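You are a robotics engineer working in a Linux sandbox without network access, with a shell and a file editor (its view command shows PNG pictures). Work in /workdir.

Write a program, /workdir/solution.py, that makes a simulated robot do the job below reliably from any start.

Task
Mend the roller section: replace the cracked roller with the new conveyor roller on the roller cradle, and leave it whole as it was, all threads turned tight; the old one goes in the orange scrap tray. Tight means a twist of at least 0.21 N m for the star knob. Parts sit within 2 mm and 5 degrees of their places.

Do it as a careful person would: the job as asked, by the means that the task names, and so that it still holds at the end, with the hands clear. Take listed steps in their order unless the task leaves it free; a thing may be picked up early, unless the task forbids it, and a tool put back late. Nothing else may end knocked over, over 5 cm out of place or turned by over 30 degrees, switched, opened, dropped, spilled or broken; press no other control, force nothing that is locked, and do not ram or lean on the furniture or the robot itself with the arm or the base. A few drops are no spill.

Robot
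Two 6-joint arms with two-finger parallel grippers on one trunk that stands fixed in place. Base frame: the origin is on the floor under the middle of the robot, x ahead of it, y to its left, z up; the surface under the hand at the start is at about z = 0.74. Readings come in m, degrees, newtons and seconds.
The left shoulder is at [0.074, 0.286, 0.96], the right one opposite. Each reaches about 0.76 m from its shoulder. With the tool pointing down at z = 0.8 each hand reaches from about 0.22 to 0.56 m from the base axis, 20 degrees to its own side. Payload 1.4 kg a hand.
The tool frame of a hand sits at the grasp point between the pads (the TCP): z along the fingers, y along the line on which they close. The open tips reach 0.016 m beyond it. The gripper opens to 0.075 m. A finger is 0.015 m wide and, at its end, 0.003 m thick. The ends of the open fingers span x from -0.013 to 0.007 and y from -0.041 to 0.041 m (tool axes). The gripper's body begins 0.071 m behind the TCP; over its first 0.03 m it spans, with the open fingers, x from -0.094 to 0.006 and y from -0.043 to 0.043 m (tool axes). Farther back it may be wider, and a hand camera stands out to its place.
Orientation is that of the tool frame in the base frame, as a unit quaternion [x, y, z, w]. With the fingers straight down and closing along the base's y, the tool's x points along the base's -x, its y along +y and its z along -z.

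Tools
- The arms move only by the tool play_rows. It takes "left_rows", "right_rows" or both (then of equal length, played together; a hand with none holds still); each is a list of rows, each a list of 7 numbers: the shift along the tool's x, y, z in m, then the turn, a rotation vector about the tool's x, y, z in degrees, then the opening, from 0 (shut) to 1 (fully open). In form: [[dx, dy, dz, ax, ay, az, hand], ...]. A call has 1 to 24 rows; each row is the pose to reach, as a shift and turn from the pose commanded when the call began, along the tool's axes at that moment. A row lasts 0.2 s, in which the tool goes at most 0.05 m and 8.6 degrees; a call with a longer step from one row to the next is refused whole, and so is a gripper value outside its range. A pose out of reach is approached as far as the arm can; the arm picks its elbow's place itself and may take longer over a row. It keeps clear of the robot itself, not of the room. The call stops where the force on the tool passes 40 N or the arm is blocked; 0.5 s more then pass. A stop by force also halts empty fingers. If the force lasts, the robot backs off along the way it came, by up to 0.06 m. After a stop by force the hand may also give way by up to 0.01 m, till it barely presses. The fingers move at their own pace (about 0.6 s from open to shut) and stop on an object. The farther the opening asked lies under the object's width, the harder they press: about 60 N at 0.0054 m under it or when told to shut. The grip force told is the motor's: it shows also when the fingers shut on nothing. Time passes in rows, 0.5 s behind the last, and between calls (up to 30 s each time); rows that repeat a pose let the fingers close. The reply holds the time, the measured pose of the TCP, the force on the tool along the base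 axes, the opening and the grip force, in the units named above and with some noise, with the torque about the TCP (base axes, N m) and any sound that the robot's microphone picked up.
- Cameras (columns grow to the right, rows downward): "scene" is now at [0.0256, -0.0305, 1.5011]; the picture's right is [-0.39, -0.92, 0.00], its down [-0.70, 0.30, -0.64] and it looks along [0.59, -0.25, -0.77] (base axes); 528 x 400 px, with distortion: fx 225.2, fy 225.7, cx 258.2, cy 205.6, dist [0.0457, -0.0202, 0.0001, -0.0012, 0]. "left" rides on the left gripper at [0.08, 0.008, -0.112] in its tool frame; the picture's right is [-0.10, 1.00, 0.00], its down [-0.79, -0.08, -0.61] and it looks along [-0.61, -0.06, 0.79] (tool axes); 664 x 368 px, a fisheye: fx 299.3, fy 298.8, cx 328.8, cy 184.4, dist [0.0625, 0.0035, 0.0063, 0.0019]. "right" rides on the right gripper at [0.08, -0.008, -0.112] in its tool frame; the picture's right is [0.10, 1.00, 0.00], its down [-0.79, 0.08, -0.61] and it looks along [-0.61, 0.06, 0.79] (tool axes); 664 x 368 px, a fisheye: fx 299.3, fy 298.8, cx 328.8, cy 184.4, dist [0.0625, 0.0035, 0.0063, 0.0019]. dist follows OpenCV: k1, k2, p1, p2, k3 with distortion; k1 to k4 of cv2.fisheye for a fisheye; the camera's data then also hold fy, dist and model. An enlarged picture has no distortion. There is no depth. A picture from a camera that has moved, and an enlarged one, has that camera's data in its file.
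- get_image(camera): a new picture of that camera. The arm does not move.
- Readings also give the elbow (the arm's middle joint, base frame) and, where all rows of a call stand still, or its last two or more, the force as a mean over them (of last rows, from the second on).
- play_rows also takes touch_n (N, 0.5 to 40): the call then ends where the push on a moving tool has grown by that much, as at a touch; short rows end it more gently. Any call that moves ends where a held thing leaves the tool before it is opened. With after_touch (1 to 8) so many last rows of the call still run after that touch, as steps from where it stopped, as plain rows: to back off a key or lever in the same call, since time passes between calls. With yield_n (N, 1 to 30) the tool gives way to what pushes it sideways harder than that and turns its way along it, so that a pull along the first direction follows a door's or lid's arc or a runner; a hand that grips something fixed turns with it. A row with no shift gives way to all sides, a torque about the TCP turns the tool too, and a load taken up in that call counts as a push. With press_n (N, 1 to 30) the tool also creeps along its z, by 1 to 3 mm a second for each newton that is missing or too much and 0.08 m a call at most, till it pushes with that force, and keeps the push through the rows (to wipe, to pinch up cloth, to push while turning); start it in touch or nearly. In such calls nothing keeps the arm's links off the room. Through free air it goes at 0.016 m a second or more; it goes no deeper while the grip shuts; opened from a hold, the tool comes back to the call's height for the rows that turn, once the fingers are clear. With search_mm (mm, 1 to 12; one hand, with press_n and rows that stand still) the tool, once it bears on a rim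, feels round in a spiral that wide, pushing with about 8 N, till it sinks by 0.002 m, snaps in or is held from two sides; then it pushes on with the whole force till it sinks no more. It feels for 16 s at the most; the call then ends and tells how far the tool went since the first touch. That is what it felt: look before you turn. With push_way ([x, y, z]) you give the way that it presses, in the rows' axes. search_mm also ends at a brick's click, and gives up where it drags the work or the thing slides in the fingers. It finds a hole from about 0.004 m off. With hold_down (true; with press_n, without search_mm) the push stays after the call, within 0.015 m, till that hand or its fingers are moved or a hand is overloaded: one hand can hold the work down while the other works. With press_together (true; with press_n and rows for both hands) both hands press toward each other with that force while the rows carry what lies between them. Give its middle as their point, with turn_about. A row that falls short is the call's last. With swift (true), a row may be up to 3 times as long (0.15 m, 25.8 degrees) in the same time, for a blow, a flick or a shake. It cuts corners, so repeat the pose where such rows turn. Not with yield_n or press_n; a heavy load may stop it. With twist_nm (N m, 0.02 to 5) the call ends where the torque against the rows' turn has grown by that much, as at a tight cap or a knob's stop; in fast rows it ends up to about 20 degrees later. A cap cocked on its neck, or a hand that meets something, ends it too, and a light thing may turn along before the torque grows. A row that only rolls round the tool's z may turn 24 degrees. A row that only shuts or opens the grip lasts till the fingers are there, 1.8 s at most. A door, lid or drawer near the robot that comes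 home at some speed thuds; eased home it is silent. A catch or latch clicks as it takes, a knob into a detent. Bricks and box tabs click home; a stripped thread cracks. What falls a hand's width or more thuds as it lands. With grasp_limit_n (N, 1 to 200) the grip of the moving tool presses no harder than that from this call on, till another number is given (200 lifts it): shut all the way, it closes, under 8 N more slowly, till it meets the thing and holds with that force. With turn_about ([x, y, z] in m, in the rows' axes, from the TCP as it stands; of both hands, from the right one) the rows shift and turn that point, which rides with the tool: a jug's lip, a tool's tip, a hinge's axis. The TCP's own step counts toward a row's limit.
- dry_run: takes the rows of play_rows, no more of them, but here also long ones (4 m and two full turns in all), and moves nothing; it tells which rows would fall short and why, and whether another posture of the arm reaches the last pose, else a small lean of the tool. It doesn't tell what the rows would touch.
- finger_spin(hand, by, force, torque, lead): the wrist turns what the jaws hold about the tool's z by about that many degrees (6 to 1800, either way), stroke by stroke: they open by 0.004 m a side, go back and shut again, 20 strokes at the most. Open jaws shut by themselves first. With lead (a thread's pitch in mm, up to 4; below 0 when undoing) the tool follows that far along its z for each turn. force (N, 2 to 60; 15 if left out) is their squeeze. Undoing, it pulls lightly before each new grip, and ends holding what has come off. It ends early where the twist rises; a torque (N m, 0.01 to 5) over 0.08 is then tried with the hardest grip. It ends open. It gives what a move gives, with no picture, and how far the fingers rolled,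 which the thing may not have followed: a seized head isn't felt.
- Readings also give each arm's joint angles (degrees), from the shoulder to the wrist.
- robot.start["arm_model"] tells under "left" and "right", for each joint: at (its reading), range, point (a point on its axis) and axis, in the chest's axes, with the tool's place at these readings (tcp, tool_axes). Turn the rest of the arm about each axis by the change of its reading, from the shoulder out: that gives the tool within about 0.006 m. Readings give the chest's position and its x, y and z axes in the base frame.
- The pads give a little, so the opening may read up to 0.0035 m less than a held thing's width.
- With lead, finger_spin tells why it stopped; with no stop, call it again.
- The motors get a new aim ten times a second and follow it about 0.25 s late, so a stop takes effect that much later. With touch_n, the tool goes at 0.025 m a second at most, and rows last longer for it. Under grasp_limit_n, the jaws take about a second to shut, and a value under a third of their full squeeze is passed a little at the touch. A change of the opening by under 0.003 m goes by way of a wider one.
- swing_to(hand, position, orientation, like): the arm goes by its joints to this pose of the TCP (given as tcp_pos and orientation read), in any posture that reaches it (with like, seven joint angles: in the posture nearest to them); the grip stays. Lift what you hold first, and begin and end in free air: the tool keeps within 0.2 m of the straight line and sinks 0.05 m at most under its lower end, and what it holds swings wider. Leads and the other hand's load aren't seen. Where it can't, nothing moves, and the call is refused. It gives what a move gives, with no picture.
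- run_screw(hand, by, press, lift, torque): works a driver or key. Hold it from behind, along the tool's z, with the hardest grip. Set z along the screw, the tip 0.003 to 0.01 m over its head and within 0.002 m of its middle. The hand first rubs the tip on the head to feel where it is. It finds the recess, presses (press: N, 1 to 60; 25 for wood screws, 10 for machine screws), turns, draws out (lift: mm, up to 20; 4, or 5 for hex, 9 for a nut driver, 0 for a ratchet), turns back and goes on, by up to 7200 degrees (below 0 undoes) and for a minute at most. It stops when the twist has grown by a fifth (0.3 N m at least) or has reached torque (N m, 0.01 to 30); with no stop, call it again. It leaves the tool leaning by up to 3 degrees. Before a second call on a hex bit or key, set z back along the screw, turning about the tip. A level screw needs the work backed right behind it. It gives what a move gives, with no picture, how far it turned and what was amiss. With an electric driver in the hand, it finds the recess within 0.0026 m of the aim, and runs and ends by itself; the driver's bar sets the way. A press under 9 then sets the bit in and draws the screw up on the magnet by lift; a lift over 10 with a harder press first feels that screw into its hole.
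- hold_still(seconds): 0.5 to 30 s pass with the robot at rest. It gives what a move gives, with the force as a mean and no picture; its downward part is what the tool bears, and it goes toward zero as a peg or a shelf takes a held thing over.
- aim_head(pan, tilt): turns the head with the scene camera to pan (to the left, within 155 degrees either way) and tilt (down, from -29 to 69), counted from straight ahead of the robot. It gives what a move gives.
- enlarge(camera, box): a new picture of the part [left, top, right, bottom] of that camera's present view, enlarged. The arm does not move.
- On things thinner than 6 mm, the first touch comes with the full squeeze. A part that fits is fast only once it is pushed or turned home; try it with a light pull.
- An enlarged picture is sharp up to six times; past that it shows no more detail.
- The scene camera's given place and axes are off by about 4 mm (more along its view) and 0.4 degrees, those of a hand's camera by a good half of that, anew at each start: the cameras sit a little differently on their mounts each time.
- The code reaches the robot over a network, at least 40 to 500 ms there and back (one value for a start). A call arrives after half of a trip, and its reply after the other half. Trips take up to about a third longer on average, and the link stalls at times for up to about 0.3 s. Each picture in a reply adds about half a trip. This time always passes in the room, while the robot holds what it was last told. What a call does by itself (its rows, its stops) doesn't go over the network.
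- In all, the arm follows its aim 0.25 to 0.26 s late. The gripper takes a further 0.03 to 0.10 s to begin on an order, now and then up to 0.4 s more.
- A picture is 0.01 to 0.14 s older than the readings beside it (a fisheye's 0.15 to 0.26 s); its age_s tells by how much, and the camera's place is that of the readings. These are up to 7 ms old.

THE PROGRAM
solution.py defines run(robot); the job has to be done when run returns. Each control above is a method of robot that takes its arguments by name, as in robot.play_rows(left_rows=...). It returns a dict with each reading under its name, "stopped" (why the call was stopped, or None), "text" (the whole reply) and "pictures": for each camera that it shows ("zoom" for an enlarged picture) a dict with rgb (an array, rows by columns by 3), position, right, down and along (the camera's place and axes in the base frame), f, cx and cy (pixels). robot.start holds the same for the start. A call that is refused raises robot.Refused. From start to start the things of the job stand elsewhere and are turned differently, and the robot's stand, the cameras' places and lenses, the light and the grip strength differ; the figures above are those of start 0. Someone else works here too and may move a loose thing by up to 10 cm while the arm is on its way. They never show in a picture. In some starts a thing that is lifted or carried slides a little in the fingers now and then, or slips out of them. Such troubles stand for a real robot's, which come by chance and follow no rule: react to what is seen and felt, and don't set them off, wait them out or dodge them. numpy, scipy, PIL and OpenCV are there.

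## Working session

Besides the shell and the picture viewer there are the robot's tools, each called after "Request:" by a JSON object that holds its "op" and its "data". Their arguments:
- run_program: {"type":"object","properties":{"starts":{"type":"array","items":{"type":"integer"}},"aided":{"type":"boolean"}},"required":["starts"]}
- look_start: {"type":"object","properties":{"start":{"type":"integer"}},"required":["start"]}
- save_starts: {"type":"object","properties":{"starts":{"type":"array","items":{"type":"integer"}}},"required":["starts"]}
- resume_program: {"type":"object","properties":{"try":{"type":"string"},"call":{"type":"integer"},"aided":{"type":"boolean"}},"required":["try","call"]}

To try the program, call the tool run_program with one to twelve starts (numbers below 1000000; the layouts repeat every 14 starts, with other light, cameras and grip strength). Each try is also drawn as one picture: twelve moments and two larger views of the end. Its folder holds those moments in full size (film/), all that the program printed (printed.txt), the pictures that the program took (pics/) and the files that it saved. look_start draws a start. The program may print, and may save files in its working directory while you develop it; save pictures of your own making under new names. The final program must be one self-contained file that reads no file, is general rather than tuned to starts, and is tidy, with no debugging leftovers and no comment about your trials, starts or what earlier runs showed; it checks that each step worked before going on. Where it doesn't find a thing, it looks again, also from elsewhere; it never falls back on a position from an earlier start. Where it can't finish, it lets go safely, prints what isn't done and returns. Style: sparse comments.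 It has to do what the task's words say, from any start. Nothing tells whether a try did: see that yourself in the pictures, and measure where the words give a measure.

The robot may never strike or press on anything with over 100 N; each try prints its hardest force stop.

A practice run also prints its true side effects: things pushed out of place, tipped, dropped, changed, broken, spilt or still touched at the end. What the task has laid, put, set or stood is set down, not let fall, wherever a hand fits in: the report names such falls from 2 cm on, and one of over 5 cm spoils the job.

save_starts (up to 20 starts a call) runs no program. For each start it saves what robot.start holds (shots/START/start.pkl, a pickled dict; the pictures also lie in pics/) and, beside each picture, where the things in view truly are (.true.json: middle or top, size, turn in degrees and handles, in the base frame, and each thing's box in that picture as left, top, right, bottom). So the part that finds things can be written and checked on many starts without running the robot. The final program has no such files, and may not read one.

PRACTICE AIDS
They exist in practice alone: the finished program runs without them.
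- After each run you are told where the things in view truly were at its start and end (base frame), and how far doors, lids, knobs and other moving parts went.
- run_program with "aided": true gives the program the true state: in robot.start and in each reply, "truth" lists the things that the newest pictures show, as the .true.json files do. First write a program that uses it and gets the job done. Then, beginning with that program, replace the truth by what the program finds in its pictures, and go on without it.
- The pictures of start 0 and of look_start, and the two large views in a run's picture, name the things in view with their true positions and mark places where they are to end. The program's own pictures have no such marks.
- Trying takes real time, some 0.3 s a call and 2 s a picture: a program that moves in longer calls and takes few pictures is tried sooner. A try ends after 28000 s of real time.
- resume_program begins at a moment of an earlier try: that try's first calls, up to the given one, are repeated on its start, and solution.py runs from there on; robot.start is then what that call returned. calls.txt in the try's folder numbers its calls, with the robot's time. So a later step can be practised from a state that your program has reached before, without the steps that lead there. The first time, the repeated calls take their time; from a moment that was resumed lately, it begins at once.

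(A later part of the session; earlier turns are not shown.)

View /workdir/pics/a.png

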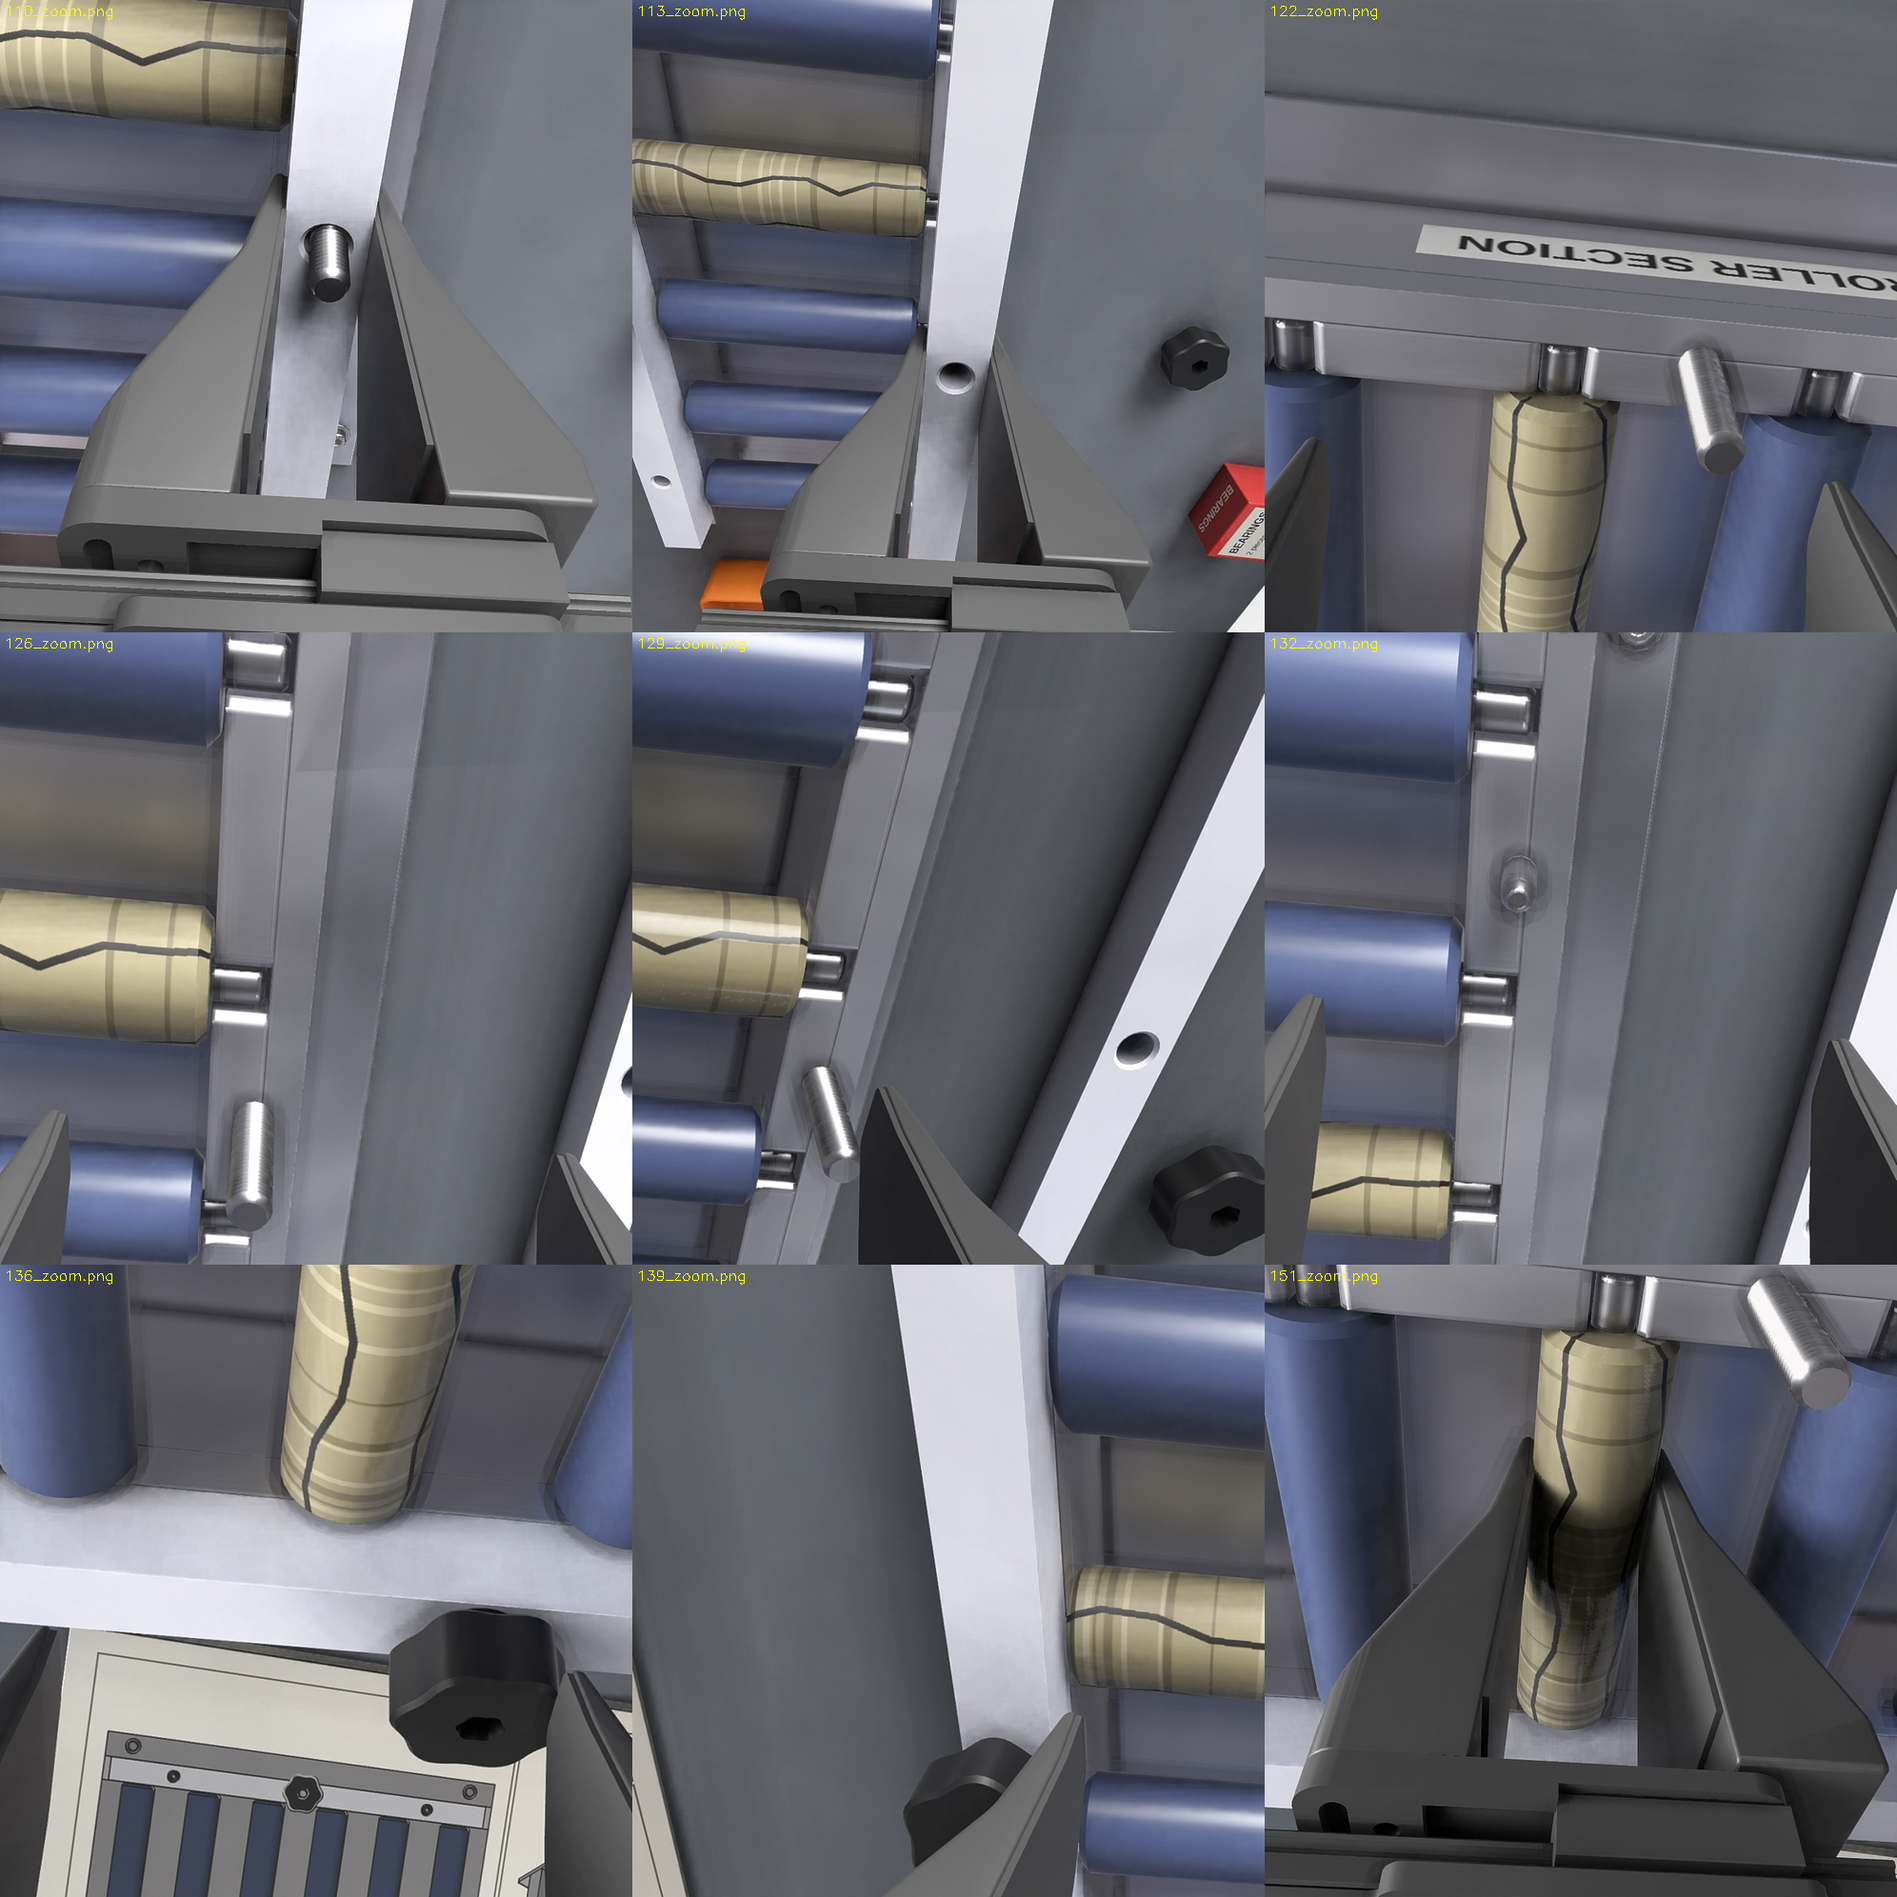

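```bash
cd /workdir && ls && ls src runs && cat v0.py && cat src/arm0.py
```

```text
K.npy
kin.py
last.sh
mont.py
pics
res1.pkl
runs
shots
solution.py
src
start0
t1.py
t2.py
t3.py
tools.py
truth.py
v0.py
runs:
002_start1
003_start1
005_start1
006_start1
007_start1
008_start1
009_start1
010_start1
011_start1

src:
arm0.py
dev.py
x0.py
x1.py
x2.py
import numpy as np, cv2
from scipy.spatial.transform import Rotation as Rot
def rot(v): return Rot.from_rotvec(v).as_matrix()
def frame(p=(0,0,0),R=np.eye(3)):
    T=np.eye(4); T[:3,:3]=R; T[:3,3]=p; return T
def apply(T,P): return np.asarray(P)@T[:3,:3].T+T[:3,3]
inv=np.linalg.inv
class View:
    def __init__(s,pic):
        s.rgb=pic['rgb']; s.h,s.w=s.rgb.shape[:2]
        s.f=np.array([pic['f'],pic.get('fy',pic['f'])]); s.c=np.array([pic['cx'],pic['cy']])
        s.model=pic.get('model'); s.k=pic.get('dist')
        s.T=frame(pic['position'],Rot.from_matrix(np.array([pic['right'],pic['down'],pic['along']]).T).as_matrix())
    def pix(s,C):
        C=np.asarray(C,float)
        if s.model=='fisheye':
            r=np.hypot(C[...,0],C[...,1])+1e-12; t=np.arctan2(r,C[...,2]); t2=t*t; k=s.k
            u=C[...,:2]*(t*(1+t2*(k[0]+t2*(k[1]+t2*(k[2]+t2*k[3]))))/r)[...,None]
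        else:
            u=C[...,:2]/np.maximum(C[...,2:],1e-3)
            if s.model:
                k=s.k; x,y=u[...,0],u[...,1]; r2=np.minimum(x*x+y*y,3); g=1+r2*(k[0]+r2*(k[1]+r2*k[4]))
                u=np.stack([x*g+2*k[2]*x*y+k[3]*(r2+2*x*x),y*g+k[2]*(r2+2*y*y)+2*k[3]*x*y],-1)
        return u*s.f+s.c
    def project(s,P,T=None): return s.pix(apply(inv(s.T if T is None else T),P))
    def prepare(s):
        s.im=cv2.GaussianBlur(s.rgb.astype(np.float32),(0,0),0.7)
        s.mask=np.ones((s.h,s.w),np.uint8)
        return s
    def sample(s,u):
        u=np.asarray(u,np.float32)
        return cv2.remap(s.im,u[...,0],u[...,1],cv2.INTER_LINEAR,borderMode=cv2.BORDER_REPLICATE)
    def sees(s,u,m=3):
        ok=(u[:,0]>m)&(u[:,1]>m)&(u[:,0]<s.w-1-m)&(u[:,1]<s.h-1-m)
        i=np.rint(u[ok]).astype(int); ok[ok]=s.mask[i[:,1],i[:,0]]>0
        return ok
BRIGHT=np.ones(3)/3; DARK=-BRIGHT; BLUE=np.array([-1.3,-.5,1.6]); TAN=np.array([1,.6,-1.5])
X,Y,Z=np.eye(3)
def unit(v): return v/np.linalg.norm(v,axis=-1,keepdims=True)
def edge(P,D,O,W,wt=1.):
    n=len(P); return np.hstack([P,*(np.broadcast_to(a,(n,3)) for a in (D,O,W)),np.full((n,1),wt)])
def line(a,b,O,W,gap=.004,wt=1.):
    a,b=np.asarray(a,float),np.asarray(b,float); n=max(3,int(np.linalg.norm(b-a)/gap))
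    return edge(a+(b-a)*((np.arange(n)+.5)/n)[:,None],unit(b-a),O,W,wt)
def box_outline(c,h,eye,W,gap=.004):
    c,h=np.asarray(c,float),np.asarray(h,float); e=eye-c; E=np.eye(3); out=[]
    for a in range(3):
        i,j=(a+1)%3,(a+2)%3
        for si in(-1,1):
            for sj in(-1,1):
                if (si*e[i]>h[i])!=(sj*e[j]>h[j]):
                    m=c+si*h[i]*E[i]+sj*h[j]*E[j]
                    out.append(line(m-h[a]*E[a],m+h[a]*E[a],unit(si*E[i]+sj*E[j]),W,min(gap,h[a]/3)))
    return np.vstack(out)
def tube_outline(a,b,r,eye,W,gap=.004):
    a,b=np.asarray(a,float),np.asarray(b,float); d=unit(b-a); e=eye-a; e=e-d*(e@d); k=min(r/np.linalg.norm(e),.99); e=unit(e)
    out=[]
    for s in(-1,1):
        n=k*e+s*np.sqrt(1-k*k)*np.cross(d,e); out.append(line(a+r*n,b+r*n,n,W,gap))
    return np.vstack(out)
def ring(c,axis,r,W,n=12):
    u=unit(np.cross(axis,X if abs(axis[0])<.8 else Y)); v=np.cross(axis,u); t=np.arange(n)[:,None]*2*np.pi/n
    O=np.cos(t)*u+np.sin(t)*v
    return edge(c+r*O,np.cross(axis,O),O,W)
def hidden(P,eye,boxes):
    out=np.zeros(len(P),bool); d=eye-P; d=np.where(abs(d)<1e-9,1e-9,d)
    for c,h in boxes:
        t0=(np.asarray(c)-h-P)/d; t1=(np.asarray(c)+h-P)/d
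        a=np.minimum(t0,t1).max(1); b=np.maximum(t0,t1).min(1)
        out|=(b>np.maximum(a,0))&(a<1)
    return out
def normals(view,M,E):
    C=apply(M,E[:,:3]); u=view.pix(C)
    t=unit(view.pix(C+1e-4*E[:,3:6]@M[:3,:3].T)-u+1e-12); n=np.c_[-t[:,1],t[:,0]]
    o=view.pix(C+1e-4*E[:,6:9]@M[:3,:3].T)-u
    n*=np.where((n*o).sum(1)<0,-1,1)[:,None]
    ok=view.sees(u)&(C[:,2]>.02)
    return C[ok],u[ok],n[ok],E[ok]
def measure(view,u,n,E,reach):
    t=np.arange(-reach-1.5,reach+1.6,.5); tang=np.c_[-n[:,1],n[:,0]]
    prof=sum(view.sample(u[:,None]+n[:,None]*t[None,:,None]+k*tang[:,None]) for k in(-1,0,1))/3
    s=(prof*E[:,None,9:12]).sum(-1); g=(s[:,:-2]-s[:,2:]); t=t[1:-1]
    level=prof.mean((1,2))+25
    peak=(g[:,1:-1]>=g[:,:-2])&(g[:,1:-1]>g[:,2:])
    merit=np.where(peak,np.minimum(g[:,1:-1]/level[:,None],.15)*np.exp(-.5*(t[1:-1]/reach)**2)+1e-3*g[:,1:-1]/level[:,None],0)
    i=merit.argmax(1)+1; r=np.arange(len(u)); a,b,c=g[r,i-1],g[r,i],g[r,i+1]
    d=t[i]+.25*(a-c)/np.minimum(a-2*b+c,-1e-6)
    w=np.clip((b/level-.015)/.05,0,1)*(merit.max(1)>0)
    return np.where(w>0,d,0),w
def jacobian(view,C,n,pivot):
    G=np.stack([((view.pix(C+1e-5*e)-view.pix(C-1e-5*e))*n).sum(1)/2e-5 for e in np.eye(3)],1)
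    return np.c_[G,np.cross(C-pivot,G)]
def track(view,M,model,reaches=(8,6,4,3,2,2,1.5),sig=(.01,.1),pivot=None):
    M0=M; x=np.zeros(6); pivot=M[:3,3].copy() if pivot is None else pivot
    prior=np.diag(np.repeat(1/np.square(sig),3))
    for reach in reaches:
        C,u,n,E=normals(view,M,model(inv(M)[:3,3]))
        d,w=measure(view,u,n,E,reach); w=w*E[:,12]; Jm=jacobian(view,C,n,pivot+x[:3]); dx=np.zeros(6)
        for it in range(6):
            r=d-Jm@dx; c=max(.5,reach*.6*.7**it); ww=w/(1+(r/c)**2)**2
            dx=np.linalg.solve(Jm.T@(Jm*ww[:,None])+prior,Jm.T@(ww*d)-prior@x)
        x=x+dx; R=rot(x[3:]); M=frame(pivot+x[:3]-R@pivot,R)@M0
    r=d-Jm@dx
    return M,dict(good=np.mean((abs(r)<.8)&(w>.3)),n=len(r),rms=np.sqrt((ww*r*r).sum()/ww.sum()),u=u,nn=n,r=r,w=w,E=E,cov=inv(Jm.T@(Jm*ww[:,None])+prior),J=Jm,ww=ww)
def coarse(view,M,model,span=30,step=3,spins=(-3,0,3)):
    im=cv2.GaussianBlur(view.im,(0,0),step*.7); lev=cv2.GaussianBlur(im.mean(2),(0,0),6)[...,None]+25
    gx=cv2.Sobel(im,-1,1,0)/8/lev; gy=cv2.Sobel(im,-1,0,1)/8/lev
    s=np.arange(-span,span+1,step); S=np.stack(np.meshgrid(s,s),-1).reshape(-1,2)
    E0=model(inv(M)[:3,3]); E0=E0[::max(1,len(E0)//400)]; best=[]
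    for a in spins:
        Ma=frame(R=rot(Z*np.radians(a)))@M
        C,u,n,E=normals(view,Ma,E0); U=np.rint(u[:,None]+S).astype(int); U[...,0]=U[...,0].clip(0,view.w-1); U[...,1]=U[...,1].clip(0,view.h-1)
        g=-((gx[U[...,1],U[...,0]]*n[:,None,:1]+gy[U[...,1],U[...,0]]*n[:,None,1:])*E[:,None,9:12]).sum(-1)
        sc=(np.tanh(g*step*12)*view.mask[U[...,1],U[...,0]]).mean(0); i=sc.argmax()
        best.append((sc[i],a,i,frame(R=rot([-S[i,1]/view.f[1],S[i,0]/view.f[0],0]))@Ma))
    return max(best)[3]
def draw(view,st,k=2):
    im=cv2.resize(view.rgb[:,:,::-1],None,fx=k,fy=k,interpolation=cv2.INTER_CUBIC)
    for u,r,w in zip(st['u'],st['r'],st['w']):
        cv2.circle(im,tuple(int(a) for a in np.rint((u+.5)*k-.5)),1,(0,255,0) if abs(r)<.8 and w>.3 else (0,0,255),-1)
    return im
JOINTS=[0,1,3,4,5,6]
DOWN=np.diag([-1.,1,-1])
def ori(yaw,tilt=0): return rot([0,0,np.radians(yaw)])@rot([0,-np.radians(tilt),0])@DOWN
def rotvec(R): return Rot.from_matrix(R).as_rotvec()
def diff(A,B): return np.r_[A[:3,3]-B[:3,3],rotvec(A[:3,:3]@B[:3,:3].T)]
def nudge(T,d): return frame(T[:3,3]+d[:3],rot(d[3:])@T[:3,:3])
class Chain:
    def __init__(s,start,hand):
        m=start['arm_model'][hand]; c=np.array(start['chest position'])
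        s.q0=np.radians(m['at'])[JOINTS]; s.lim=np.radians(m['range'])[JOINTS]
        s.p=np.array(m['point'])[JOINTS]+c; s.a=unit(np.array(m['axis'])[JOINTS])
        s.T=frame(np.array(m['tcp'])+c,Rot.from_matrix(np.array(m['tool_axes']).T).as_matrix())
    def fk(s,q):
        R=np.eye(3); t=np.zeros(3); P=[];A=[]
        for p,a,Q in zip(s.p,s.a,rot(s.a*(q-s.q0)[:,None])):
            P.append(R@p+t);A.append(R@a); t=t+R@(p-Q@p); R=R@Q
        T=frame(t,R)@s.T; P=np.array(P);A=np.array(A)
        return T,np.vstack([np.cross(A,T[:3,3]-P).T,A.T]),P
    def ik(s,T,q):
        w=np.repeat([1,.2],3)
        for i in range(80):
            F,Jm,P=s.fk(q); e=diff(T,F)*w; Jm=Jm*w[:,None]
            if np.linalg.norm(e)<1e-5: break
            dq=np.linalg.solve(Jm.T@Jm+2e-5*np.eye(6),Jm.T@e); dq*=min(1,0.3/np.abs(dq).max())
            q=np.clip(q+dq,s.lim[:,0],s.lim[:,1])
        return q,np.linalg.norm(e)
KR=Rot.from_matrix([[.0978,-.7869,-.6093],[.9952,.0775,.0596],[.0003,-.6122,.7907]]).as_matrix()
KN=frame([.0796,-.0078,-.112],KR)
class Hand:
    def __init__(s,robot,name,S):
        s.r=robot; s.name=name; s.chain=Chain(robot.start,name); s.S=S; s.g=1.; s.free=True
        s.take(robot.start); s.cmd=s.read.copy(); s.K=KN.copy()
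        s.x=np.zeros(18); s.wander=np.radians([.15,.15,.2,.25,.25,.25])
        s.P=np.diag(np.r_[np.radians([1,2,2,3,2,3]),[.006]*3,[.003,.003,.01],s.wander]**2)
    def take(s,r):
        n=s.name; s.last=r
        s.read=frame(r[n+'_tcp_pos'],Rot.from_quat(r[n+'_orientation']).as_matrix())
        s.q=s.chain.ik(s.read,np.radians(r[n+'_joint angles'])[JOINTS])[0]
        s.force=np.array(r[n+'_ft_force']); s.opening=r[n+'_opening']
        return r
    def true_at(s,q,x):
        return inv(nudge(s.S,x[6:12]))@s.chain.fk(q+x[:6]+x[12:])[0]
    @property
    def pose(s): return s.true_at(s.q,s.x)
    def aim(s,H,chain=False):
        q,e=s.chain.ik(nudge(s.S,s.x[6:12])@H,s.seed if chain else s.q); s.seed=q
        if e>1e-3: print('unreachable',H[:3,3],e)
        return s.chain.fk(q-s.x[:6]-s.x[12:])[0]
    def rows(s,poses,grips=None,base=None):
        B=inv(s.cmd if base is None else base); out=[]
        for i,T in enumerate(poses):
            D=B@T; out.append([float(v) for v in (*D[:3,3],*np.degrees(rotvec(D[:3,:3])),s.g if grips is None else grips[i])])
        return out
    def play(s,rows,**kw):
        q=s.q
        r=s.take(s.r.play_rows(**{s.name+'_rows':rows},**kw)); s.moved(q)
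        if r['stopped'] or 'press_n' in kw or 'yield_n' in kw: s.cmd=s.read.copy()
        else: s.cmd=s.cmd@frame(rows[-1][:3],rot(np.radians(rows[-1][3:6])))
        s.g=rows[-1][6]
        if s.free: s.cmd=nudge(s.cmd,.15*diff(s.read,s.cmd))
        return r
    def moved(s,q):
        a=np.r_[np.ones(12),np.exp(-abs(s.q-q)/.1-.02)]
        s.x=s.x*a; s.P=s.P*np.outer(a,a)+np.diag((1-a*a)*np.r_[np.zeros(12),s.wander**2])
    def go(s,H,step=.04,turn=8,rel=False,hold=0,**kw):
        T=s.aim(H); base=s.read if rel else s.cmd
        d=diff(T,base); n=max(1,int(np.ceil(max(np.linalg.norm(d[:3])/step,np.degrees(np.linalg.norm(d[3:]))/turn))))
        poses=[nudge(base,d*i/n) for i in range(1,n+1)]+[T]*hold
        while poses:
            r=s.play(s.rows(poses[:24],base=base),**kw); base=poses[:24][-1]; poses=poses[24:]
            if r['stopped']: break
        s.say('go',H); return r
    def aims(s,Hs): return [s.aim(H,i>0) for i,H in enumerate(Hs)]
    def say(s,what,H=None):
        P=s.pose; r=s.last; n=s.name
        e=diff(P,H)*np.repeat([1000,57.3],3) if H is not None else ''
        print('[%d] %.1f'%(s.r.n,r['t']),what,n[0],'at',(P[:3,3]*1000).round(1),'err',np.round(e,1) if H is not None else '','F',r[n+'_ft_force'],'M',r[n+'_moment'],'open',s.opening,r[n+'_grip_force'],r['stopped'] or '')
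    def grip(s,width,n=3,**kw):
        r=s.play([[0,0,0,0,0,0,float(np.clip(width/.075,0,1))]]*n,**kw); s.say('grip'); return r
    def view(s,box=None):
        r=s.r.enlarge(camera=s.name,box=box) if box else s.r.get_image(camera=s.name)
        v=View(next(iter(r['pictures'].values()))).prepare()
        s.read=v.T@inv(KN); s.q=s.chain.ik(s.read,s.q)[0]
        return v
    def locate(s,model,span=12):
        v=s.view(); o=s.opening/.075*73
        cv2.fillPoly(v.mask,[np.array([[337-o,135],[215-o,265],[190,368],[490,368],[440+o,270],[333+o,146],[323+o,272],[337-o,272]]).astype(int)],0)
        M=inv(s.pose@s.K)
        M=coarse(v,M,model,span=span)
        piv=inv(s.K)[:3,3]
        M,st=track(v,M,model,pivot=piv)
        H=inv(M)@inv(s.K); Rc=inv(M)[:3,:3]; B=np.kron(np.eye(2),Rc)
        C=B@st['cov']@B.T*.5+np.diag(np.repeat([.0001,.001],3)**2)
        P0=s.pose; e=diff(H,P0)
        Hm=np.array([diff(s.true_at(s.q,s.x+1e-5*d),P0)/1e-5 for d in np.eye(18)]).T
        G=s.P@Hm.T@inv(Hm@s.P@Hm.T+C); s.x=s.x+G@e; s.P=s.P-G@Hm@s.P
        print('  locate good %.2f'%st['good'],'innov',(e*np.repeat([1000,57.3],3)).round(1),'pose',(s.pose[:3,3]*1000).round(1))
        return v
    def servo(s,H,model,tol=.0006,n=4):
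        for i in range(n):
            s.locate(model); e=diff(s.pose,H)
            if np.linalg.norm(e[:3])<tol and np.linalg.norm(e[3:])<.007: break
            s.go(H,rel=True,hold=2)
def section(near=True,cracked=True):
    def model(eye):
        out=[]; xs=(-.06,.06) if near else (.06,)
        rails=[(np.array([x,0,.01]),np.array([.009,.15,.01])) for x in xs]
        knobs=[(np.array([x,0,.032]),np.array([.016,.016,.011])) for x in xs]
        for c,h in rails:
            e=box_outline(c,h,eye,BRIGHT); out.append(e[~hidden(e[:,:3],eye,knobs)&((e[:,2]>.001)|(abs(e[:,0])>.06))])
            for y in(-.1016,.1016): out.append(ring(c+[0,y,.01],Z,.0034,DARK))
        for i in range(6):
            y=(i-2.5)*.0508
            if i==2 and not cracked: continue
            e=tube_outline([-.046,y,-.0055],[.046,y,-.0055],.0125,eye,TAN if i==2 else BLUE); out.append(e[~hidden(e[:,:3],eye,rails+knobs)])
        return np.vstack(out)
    return model
np.set_printoptions(precision=4,suppress=True,linewidth=200)
def keep(name,*o):
    rs=[a.r for a in o]
    for a in o: a.r=None
    _pickle.dump([a.__dict__|{'chain':a.chain.__dict__} for a in o],open(name+'.pkl','wb'))
    for a,r in zip(o,rs): a.r=r
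    print('KEEP',name,rs[0].n)
def restore(path,robot):
    out=[]
    for d in _pickle.load(open(path,'rb')):
        h=Hand.__new__(Hand); h.__dict__=d; c=Chain.__new__(Chain); c.__dict__=d['chain']; h.chain=c; h.r=robot; h.take(robot.start if 'right_tcp_pos' in robot.start else robot.hold_still(seconds=.5)); h.cmd=h.read.copy(); out.append(h)
    return out
```

```bash
cd /workdir && cat src/dev.py src/x2.py tools.py mont.py truth.py last.sh; tail -40 runs/011_start1/printed.txt; ls runs/011_start1 runs/011_start1/pics | tail -40
```

```text
import pickle as _pickle
class Logged:
    def __init__(s, robot):
        s.r = robot; s.start = robot.start; s.Refused = robot.Refused; s.n = 0
        s.f = open('log.pkl', 'wb'); _pickle.dump(('start', {}, dict(robot.start)), s.f); s.f.flush()
    def note(s, k, v):
        _pickle.dump(('note', k, v), s.f); s.f.flush()
    def __getattr__(s, k):
        fn = getattr(s.r, k)
        def call(**kw):
            out = fn(**kw); s.n += 1
            _pickle.dump((k, kw, dict(out)), s.f); s.f.flush()
            return out
        return call
def run(robot):
    robot=Logged(robot); S=frame([.515,-.15,.79])
    L=Hand(robot,'left',S); A=Hand(robot,'right',S)
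    A.K=frame([.0045,-.0036,-.008])@KN
    L.go(frame([-.26,.55,.2],ori(0)))
    m=section()
    A.go(frame([-.06,0,.11],ori(0)),hold=2); A.locate(m,30)
    A.go(frame([-.06,0,.08],ori(60)),hold=2); A.locate(m)
    A.g=.045/.075
    A.go(frame([-.06,0,.07],ori(-90)),hold=2); A.locate(m)
    z=.038
    def sweep(a,b,z0,z1,step,hold=0,**kw):
        n=int(np.ceil(abs(b-a)/step)); Hs=[frame([-.06,0,z0+(z1-z0)*min(1,i/3)],ori(a+(b-a)*i/n)) for i in range(1,n+1)]; Hs+=Hs[-1:]*hold
        r=A.play(A.rows(A.aims(Hs)),**kw); A.say('sweep',Hs[-1]); return r
    A.go(frame([-.06,0,z],ori(-90)),step=.01)
    for i in range(16):
        if i%4==0: A.servo(frame([-.06,0,z],ori(-90)),m,.001,2)
        A.free=False
        A.grip(0,1,grasp_limit_n=200 if i==0 else 25)
        z0=A.pose[2,3]
        sweep(-90,120,z,z+.010,15,hold=1,swift=True); z+=.00058
        if A.pose[2,3]-z0>.005:
            break
        A.go(frame([-.06,0,z],ori(120)))
        A.grip(.045,1); A.free=True
        sweep(120,-90,z,z,22,swift=True)
    print('strokes',i+1)
    A.go(frame([-.06,0,.07],ori(120)),step=.01); A.free=True
    A.go(frame([-.2,0.05,.07],ori(0))); 
    A.go(frame([-.2,0.05,-.02],ori(0)),step=.02)
    A.go(frame([-.2,0.05,-.045],ori(0)),step=.005,touch_n=3)
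    A.grip(.045,1,grasp_limit_n=200)
    A.go(frame([-.2,0.05,.06],ori(0)),step=.02)
    A.go(frame([-.06,0,.06],ori(90))); A.servo(frame([-.06,0,.06],ori(90)),m,.001,2)
    H=frame([-.06,0,.021],ori(90)); A.go(H,step=.01,hold=1); A.servo(H,m,.001,3)
    A.grip(0,2); A.locate(m); A.view([210,100,450,300])
    A.go(frame([-.06,0,.075],ori(90)),step=.005,hold=1); m=section(False); A.locate(m); A.view([180,0,480,300])
    A.go(frame([-.15,0,.075],ori(90)),step=.02)
    A.go(frame([-.15,0,-.015],ori(90)),step=.02)
    A.go(frame([-.15,0,-.045],ori(90)),step=.005,touch_n=4)
    A.grip(.04,1)
    A.go(frame([-.15,0,.06],ori(90)),step=.02)
    for p,yaw,tilt,box in [([-.06,-.0254,.03],0,0,[250,40,420,180]),([-.07,-.01,.03],90,0,[250,20,420,180]),([-.02,-.0254,.03],90,0,[330,40,500,200]),([-.07,-.09,.03],90,0,[250,60,420,200]),([.03,-.0254,.03],0,25,[250,60,420,200]),([.0,-.0254,.03],90,0,[150,40,320,180])]:
        A.g=1; A.go(frame([*p[:2],.055],ori(yaw,tilt)),hold=2); A.locate(m); A.view(box); robot.note('cam',A.pose@A.K)
    A.go(frame([-.0,-.0254,.06],ori(0)),hold=1)
    keep('k',L,A)
    H=frame([-.015,-.0254,.0],ori(0)); A.grip(.04,1); A.go(H,step=.01); A.servo(H,m,.001,3)
    A.grip(0,1,grasp_limit_n=20); A.free=False; A.view([210,100,450,300])
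    piv=np.array([.051,-.0254,-.005])
    for a in (3,6,9,12,15,18,21):
        Q=frame(piv)@frame(R=rot(Y*np.radians(a)))@frame(-piv)
        A.go(Q@H,turn=2,hold=1); A.locate(section(False,False))
    A.view([210,40,450,300])
    for d in (.005,.01,.015,.02,.03):
        A.go(Q@frame([-d,0,0])@H,step=.005,hold=1); A.locate(section(False,False))
    A.view([210,40,450,300])
import pickle, numpy as np, cv2
from mont import mont
np.set_printoptions(precision=4,suppress=True,linewidth=200)
def load(run):
    import glob
    p=glob.glob(f'/workdir/runs/{run}*/log.pkl')[0]
    out=[]
    with open(p,'rb') as f:
        while True:
            try: out.append(pickle.load(f))
            except EOFError: break
    return out
import cv2,sys,numpy as np,glob
def mont(ims,cols,out,size=None,labels=None):
    size=size or ims[0].shape[1::-1]
    R=[]
    for i,im in enumerate(ims):
        s=min(size[0]/im.shape[1],size[1]/im.shape[0]); im=cv2.resize(im,None,fx=s,fy=s,interpolation=cv2.INTER_AREA if s<1 else cv2.INTER_CUBIC)
        c=np.zeros((size[1],size[0],3),np.uint8); c[:im.shape[0],:im.shape[1]]=im[:size[1],:size[0]]
        if labels: cv2.putText(c,str(labels[i]),(4,16),0,0.5,(0,255,255),1)
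        R.append(c)
    while len(R)%cols: R.append(R[0]*0)
    cv2.imwrite(out,np.vstack([np.hstack(R[i:i+cols]) for i in range(0,len(R),cols)]))
if __name__=='__main__':
    fs=sys.argv[3:]
    w,h=map(int,sys.argv[2].split('x'))
    mont([cv2.imread(f) for f in fs],int(sys.argv[1]),'/workdir/pics/a.png',(w,h),[f.split('/')[-1] for f in fs])
import json
def things(s):
    seen={}
    for c in ['scene','left','right']:
        d=json.load(open(f'shots/{s}/pics/000_{c}.true.json'))
        for t in d['things']:
            key=(t['name'],tuple(t.get('centre',t.get('top'))))
            seen[key]=t
    return [t for k,t in sorted(seen.items())]
d=$(ls -d /workdir/runs/* | tail -1); date; echo $d; cat $d/printed.txt | tail -${1:-60}
[119] 202.6 go r at [-15.7 -25.4  -1.2] err [-0.7 -0.  -1.2 -0.1 -0.   0.1] F [1.3, -0.3, -0.2] M [0.03, -0.03, 0.02] open 0.0402 0.0 
  locate good 0.73 innov [ 0.7  0.2  0.5  0.1 -0.1 -0. ] pose [-14.4 -25.1  -1.1]
[121] 204.4 go r at [-16.1 -25.9  -0.6] err [-1.1 -0.5 -0.6 -0.   0.   0.1] F [1.9, -0.3, 0.3] M [-0.03, 0.01, 0.01] open 0.0402 0.1 
  locate good 0.74 innov [ 0.3  0.6 -0.1  0.  -0.  -0. ] pose [-15.6 -25.5  -1. ]
[123] 206.3 go r at [-16.9 -24.5  -1. ] err [-1.9  0.9 -1.   0.   0.  -0. ] F [-0.2, -0.1, -0.6] M [0.0, -0.04, 0.01] open 0.0402 0.0 
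[124] 208.0 grip r at [-16.  -24.2  -0.5] err  F [0.8, 0.2, 0.3] M [0.01, 0.05, 0.02] open 0.024 18.8 
[126] 209.7 go r at [-16.3 -26.2   3.3] err [-1.6 -0.8 -0.1 -0.6  0.1 -0.3] F [-1.1, 0.5, -0.3] M [-0.02, -0.05, -0.01] open 0.024 19.2 
  locate good 0.69 innov [ 1.7  2.1  1.2  0.  -0.4  0.2] pose [-13.8 -24.    4.3]
[128] 211.6 go r at [-15.8 -24.9   7.5] err [-1.7  0.5  0.7 -0.4  0.1  0. ] F [1.3, -0.1, -0.5] M [-0.01, 0.01, 0.0] open 0.024 18.7 
  locate good 0.68 innov [ 1.3  0.7  0.5  0.1 -0.5 -0. ] pose [-13.8 -23.9   7.9]
unreachable [-0.0134 -0.0254  0.0103] 0.019469519511842958
[130] 214.1 go r at [ -9.3 -24.4   6.5] err [ 4.1  1.  -3.8  2.5 -2.1  5.8] F [-3.8, -1.0, -2.0] M [0.14, -0.84, -0.08] open 0.0254 18.1 stopped in row 2 (right hand): the force on the tool passed its limit at 127 N (the readings are from after the stop); the commanded pose is now the measured one
  locate good 0.67 innov [ 3.   3.2 -1.9  1.4 -1.1  1. ] pose [ -7.5 -25.4   9.2]
unreachable [-0.0125 -0.0254  0.0136] 0.031768938577579876
[132] 216.4 go r at [ -7.3 -20.2  15. ] err [ 5.3  5.2  1.4  1.8 -6.7 -1.8] F [3.0, 1.1, -1.2] M [0.04, 0.0, 0.06] open 0.0243 17.6 
  locate good 0.72 innov [-0.7 -2.   1.1 -0.8 -0.1 -0.5] pose [ -7.4 -22.1  15.8]
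unreachable [-0.0115 -0.0254  0.0169] 0.04786599934220222
[134] 219.2 go r at [ -3.6 -22.2  14.6] err [ 7.9  3.2 -2.3  1.6 -9.9 -1.7] F [-0.9, 0.3, -0.1] M [-0.05, 0.01, -0.11] open 0.0243 16.9 
  locate good 0.74 innov [-4.  -0.5  0.7 -0.4  0.4 -0. ] pose [ -6.5 -22.6  14.9]
unreachable [-0.0102 -0.0254  0.0202] 0.05427467537965666
[136] 221.2 go r at [ -8.3 -23.5  14.1] err [  1.9   1.9  -6.1   1.9 -12.2  -1.6] F [1.1, 1.2, -0.2] M [-0.03, 0.02, -0.06] open 0.0242 16.5 
  locate good 0.72 innov [ 0.7  0.7  0.5 -0.2 -0.3 -0.1] pose [ -7.  -22.8  14.4]
unreachable [-0.0088 -0.0254  0.0233] 0.07295914900972213
[138] 223.8 go r at [ -5.1 -22.5  15. ] err [  3.7   2.9  -8.4   2.7 -15.4  -1.6] F [-0.8, -0.3, 0.5] M [-0.02, -0.01, -0.06] open 0.0242 16.5 
  locate good 0.74 innov [-2.3 -0.3  0.7 -0.   0.1 -0.1] pose [ -6.6 -22.9  14.6]
unreachable [-0.0135 -0.0254  0.0251] 0.0682563012552983
[141] 226.9 go r at [ -9.  -23.1  14. ] err [  4.4   2.3 -11.1   2.7 -15.3  -1.4] F [1.4, -0.3, 0.0] M [-0.02, 0.0, -0.01] open 0.0242 16.6 
  locate good 0.73 innov [ 1.2  0.   0.3  0.  -0.3 -0. ] pose [ -7.  -23.2  13.8]
unreachable [-0.0182 -0.0254  0.0269] 0.0754812872443628
[143] 229.6 go r at [ -8.9 -22.4  12.3] err [  9.3   3.  -14.6   2.5 -14.6  -1.4] F [-1.4, -0.3, -1.3] M [-0.04, 0.16, -0.09] open 0.0242 16.2 
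  locate good 0.73 innov [-1.3 -1.6 -0.4 -0.1  0.2 -0.1] pose [ -6.7 -22.9  14.2]
unreachable [-0.0228 -0.0254  0.0287] 0.06945314055017095
[145] 232.5 go r at [ -9.4 -23.8  13.8] err [ 13.4   1.6 -14.8   2.7 -15.6  -1.6] F [-2.8, -1.3, -2.0] M [0.01, 0.08, -0.03] open 0.0242 16.4 
  locate good 0.74 innov [ 1.7  0.5  0.6 -0.  -0.4  0. ] pose [ -7.1 -23.3  14.2]
unreachable [-0.0275 -0.0254  0.0305] 0.07747022054255542
[147] 235.6 go r at [ -6.7 -24.    7.2] err [ 20.8   1.4 -23.3   2.4 -14.8  -0.2] F [-4.4, -0.7, 3.5] M [0.1, -0.75, 0.03] open 0.0243 16.8 stopped in row 8 (right hand): the force on the tool passed its limit at 45 N (the readings are from after the stop); the commanded pose is now the measured one
  locate good 0.71 innov [-1.3 -0.4  0.4  0.  -0.3  0. ] pose [ -4.2 -23.4  11.4]
unreachable [-0.0368 -0.0254  0.0341] 0.0884472498901091
[149] 237.7 go r at [ -5.7 -21.7  13.3] err [ 31.1   3.7 -20.8   2.7 -15.4  -0.7] F [1.4, 0.1, -0.4] M [-0.03, 0.05, -0.04] open 0.0242 16.9 
  locate good 0.73 innov [ 0.3 -1.4 -0.  -0.1 -0.2 -0.2] pose [ -4.6 -23.   13.2]
138_right.json
138_right.png
139_zoom.json
139_zoom.png
144_right.json
144_right.png
146_right.json
146_right.png
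148_right.json
148_right.png
151_zoom.json
151_zoom.png
154_right.json
154_right.png
156_right.json
156_right.png
158_right.json
158_right.png
160_right.json
160_right.png
162_right.json
162_right.png
165_right.json
165_right.png
167_right.json
167_right.png
168_zoom.json
168_zoom.png
170_right.json
170_right.png
172_right.json
172_right.png
174_right.json
174_right.png
177_right.json
177_right.png
179_right.json
179_right.png
180_zoom.json
180_zoom.png
```

```bash
cd /workdir && ls runs/011_start1 runs/011_start1/pics | head -120 | tr '\n' ' '; P=runs/011_start1/pics; python3 mont.py 3 600x600 $P/*_zoom.png; ls $P/*_zoom.png
```

```text
runs/011_start1: calls.txt film film.png k.pkl log.pkl pics printed.txt solution.py  runs/011_start1/pics: 000_left.json 000_left.png 000_right.json 000_right.png 000_scene.json 000_scene.png 004_right.json 004_right.png 006_right.json 006_right.png 009_right.json 009_right.png 011_right.json 011_right.png 013_right.json 013_right.png 042_right.json 042_right.png 044_right.json 044_right.png 071_right.json 071_right.png 074_right.json 074_right.png 099_right.json 099_right.png 101_right.json 101_right.png 104_right.json 104_right.png 106_right.json 106_right.png 109_right.json 109_right.png 110_zoom.json 110_zoom.png 112_right.json 112_right.png 113_zoom.json 113_zoom.png 121_right.json 121_right.png 122_zoom.json 122_zoom.png 125_right.json 125_right.png 126_zoom.json 126_zoom.png 128_right.json 128_right.png 129_zoom.json 129_zoom.png 131_right.json 131_right.png 132_zoom.json 132_zoom.png 135_right.json 135_right.png 136_zoom.json 136_zoom.png 138_right.json 138_right.png 139_zoom.json 139_zoom.png 144_right.json 144_right.png 146_right.json 146_right.png 148_right.json 148_right.png 151_zoom.json 151_zoom.png 154_right.json 154_right.png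 156_right.json 156_right.png 158_right.json 158_right.png 160_right.json 160_right.png 162_right.json 162_right.png 165_right.json 165_right.png 167_right.json 167_right.png 168_zoom.json 168_zoom.png 170_right.json 170_right.png 172_right.json 172_right.png 174_right.json 174_right.png 177_right.json 177_right.png 179_right.json 179_right.png 180_zoom.json 180_zoom.png runs/011_start1/pics/110_zoom.png
runs/011_start1/pics/113_zoom.png
runs/011_start1/pics/122_zoom.png
runs/011_start1/pics/126_zoom.png
runs/011_start1/pics/129_zoom.png
runs/011_start1/pics/132_zoom.png
runs/011_start1/pics/136_zoom.png
runs/011_start1/pics/139_zoom.png
runs/011_start1/pics/151_zoom.png
runs/011_start1/pics/168_zoom.png
runs/011_start1/pics/180_zoom.png
```

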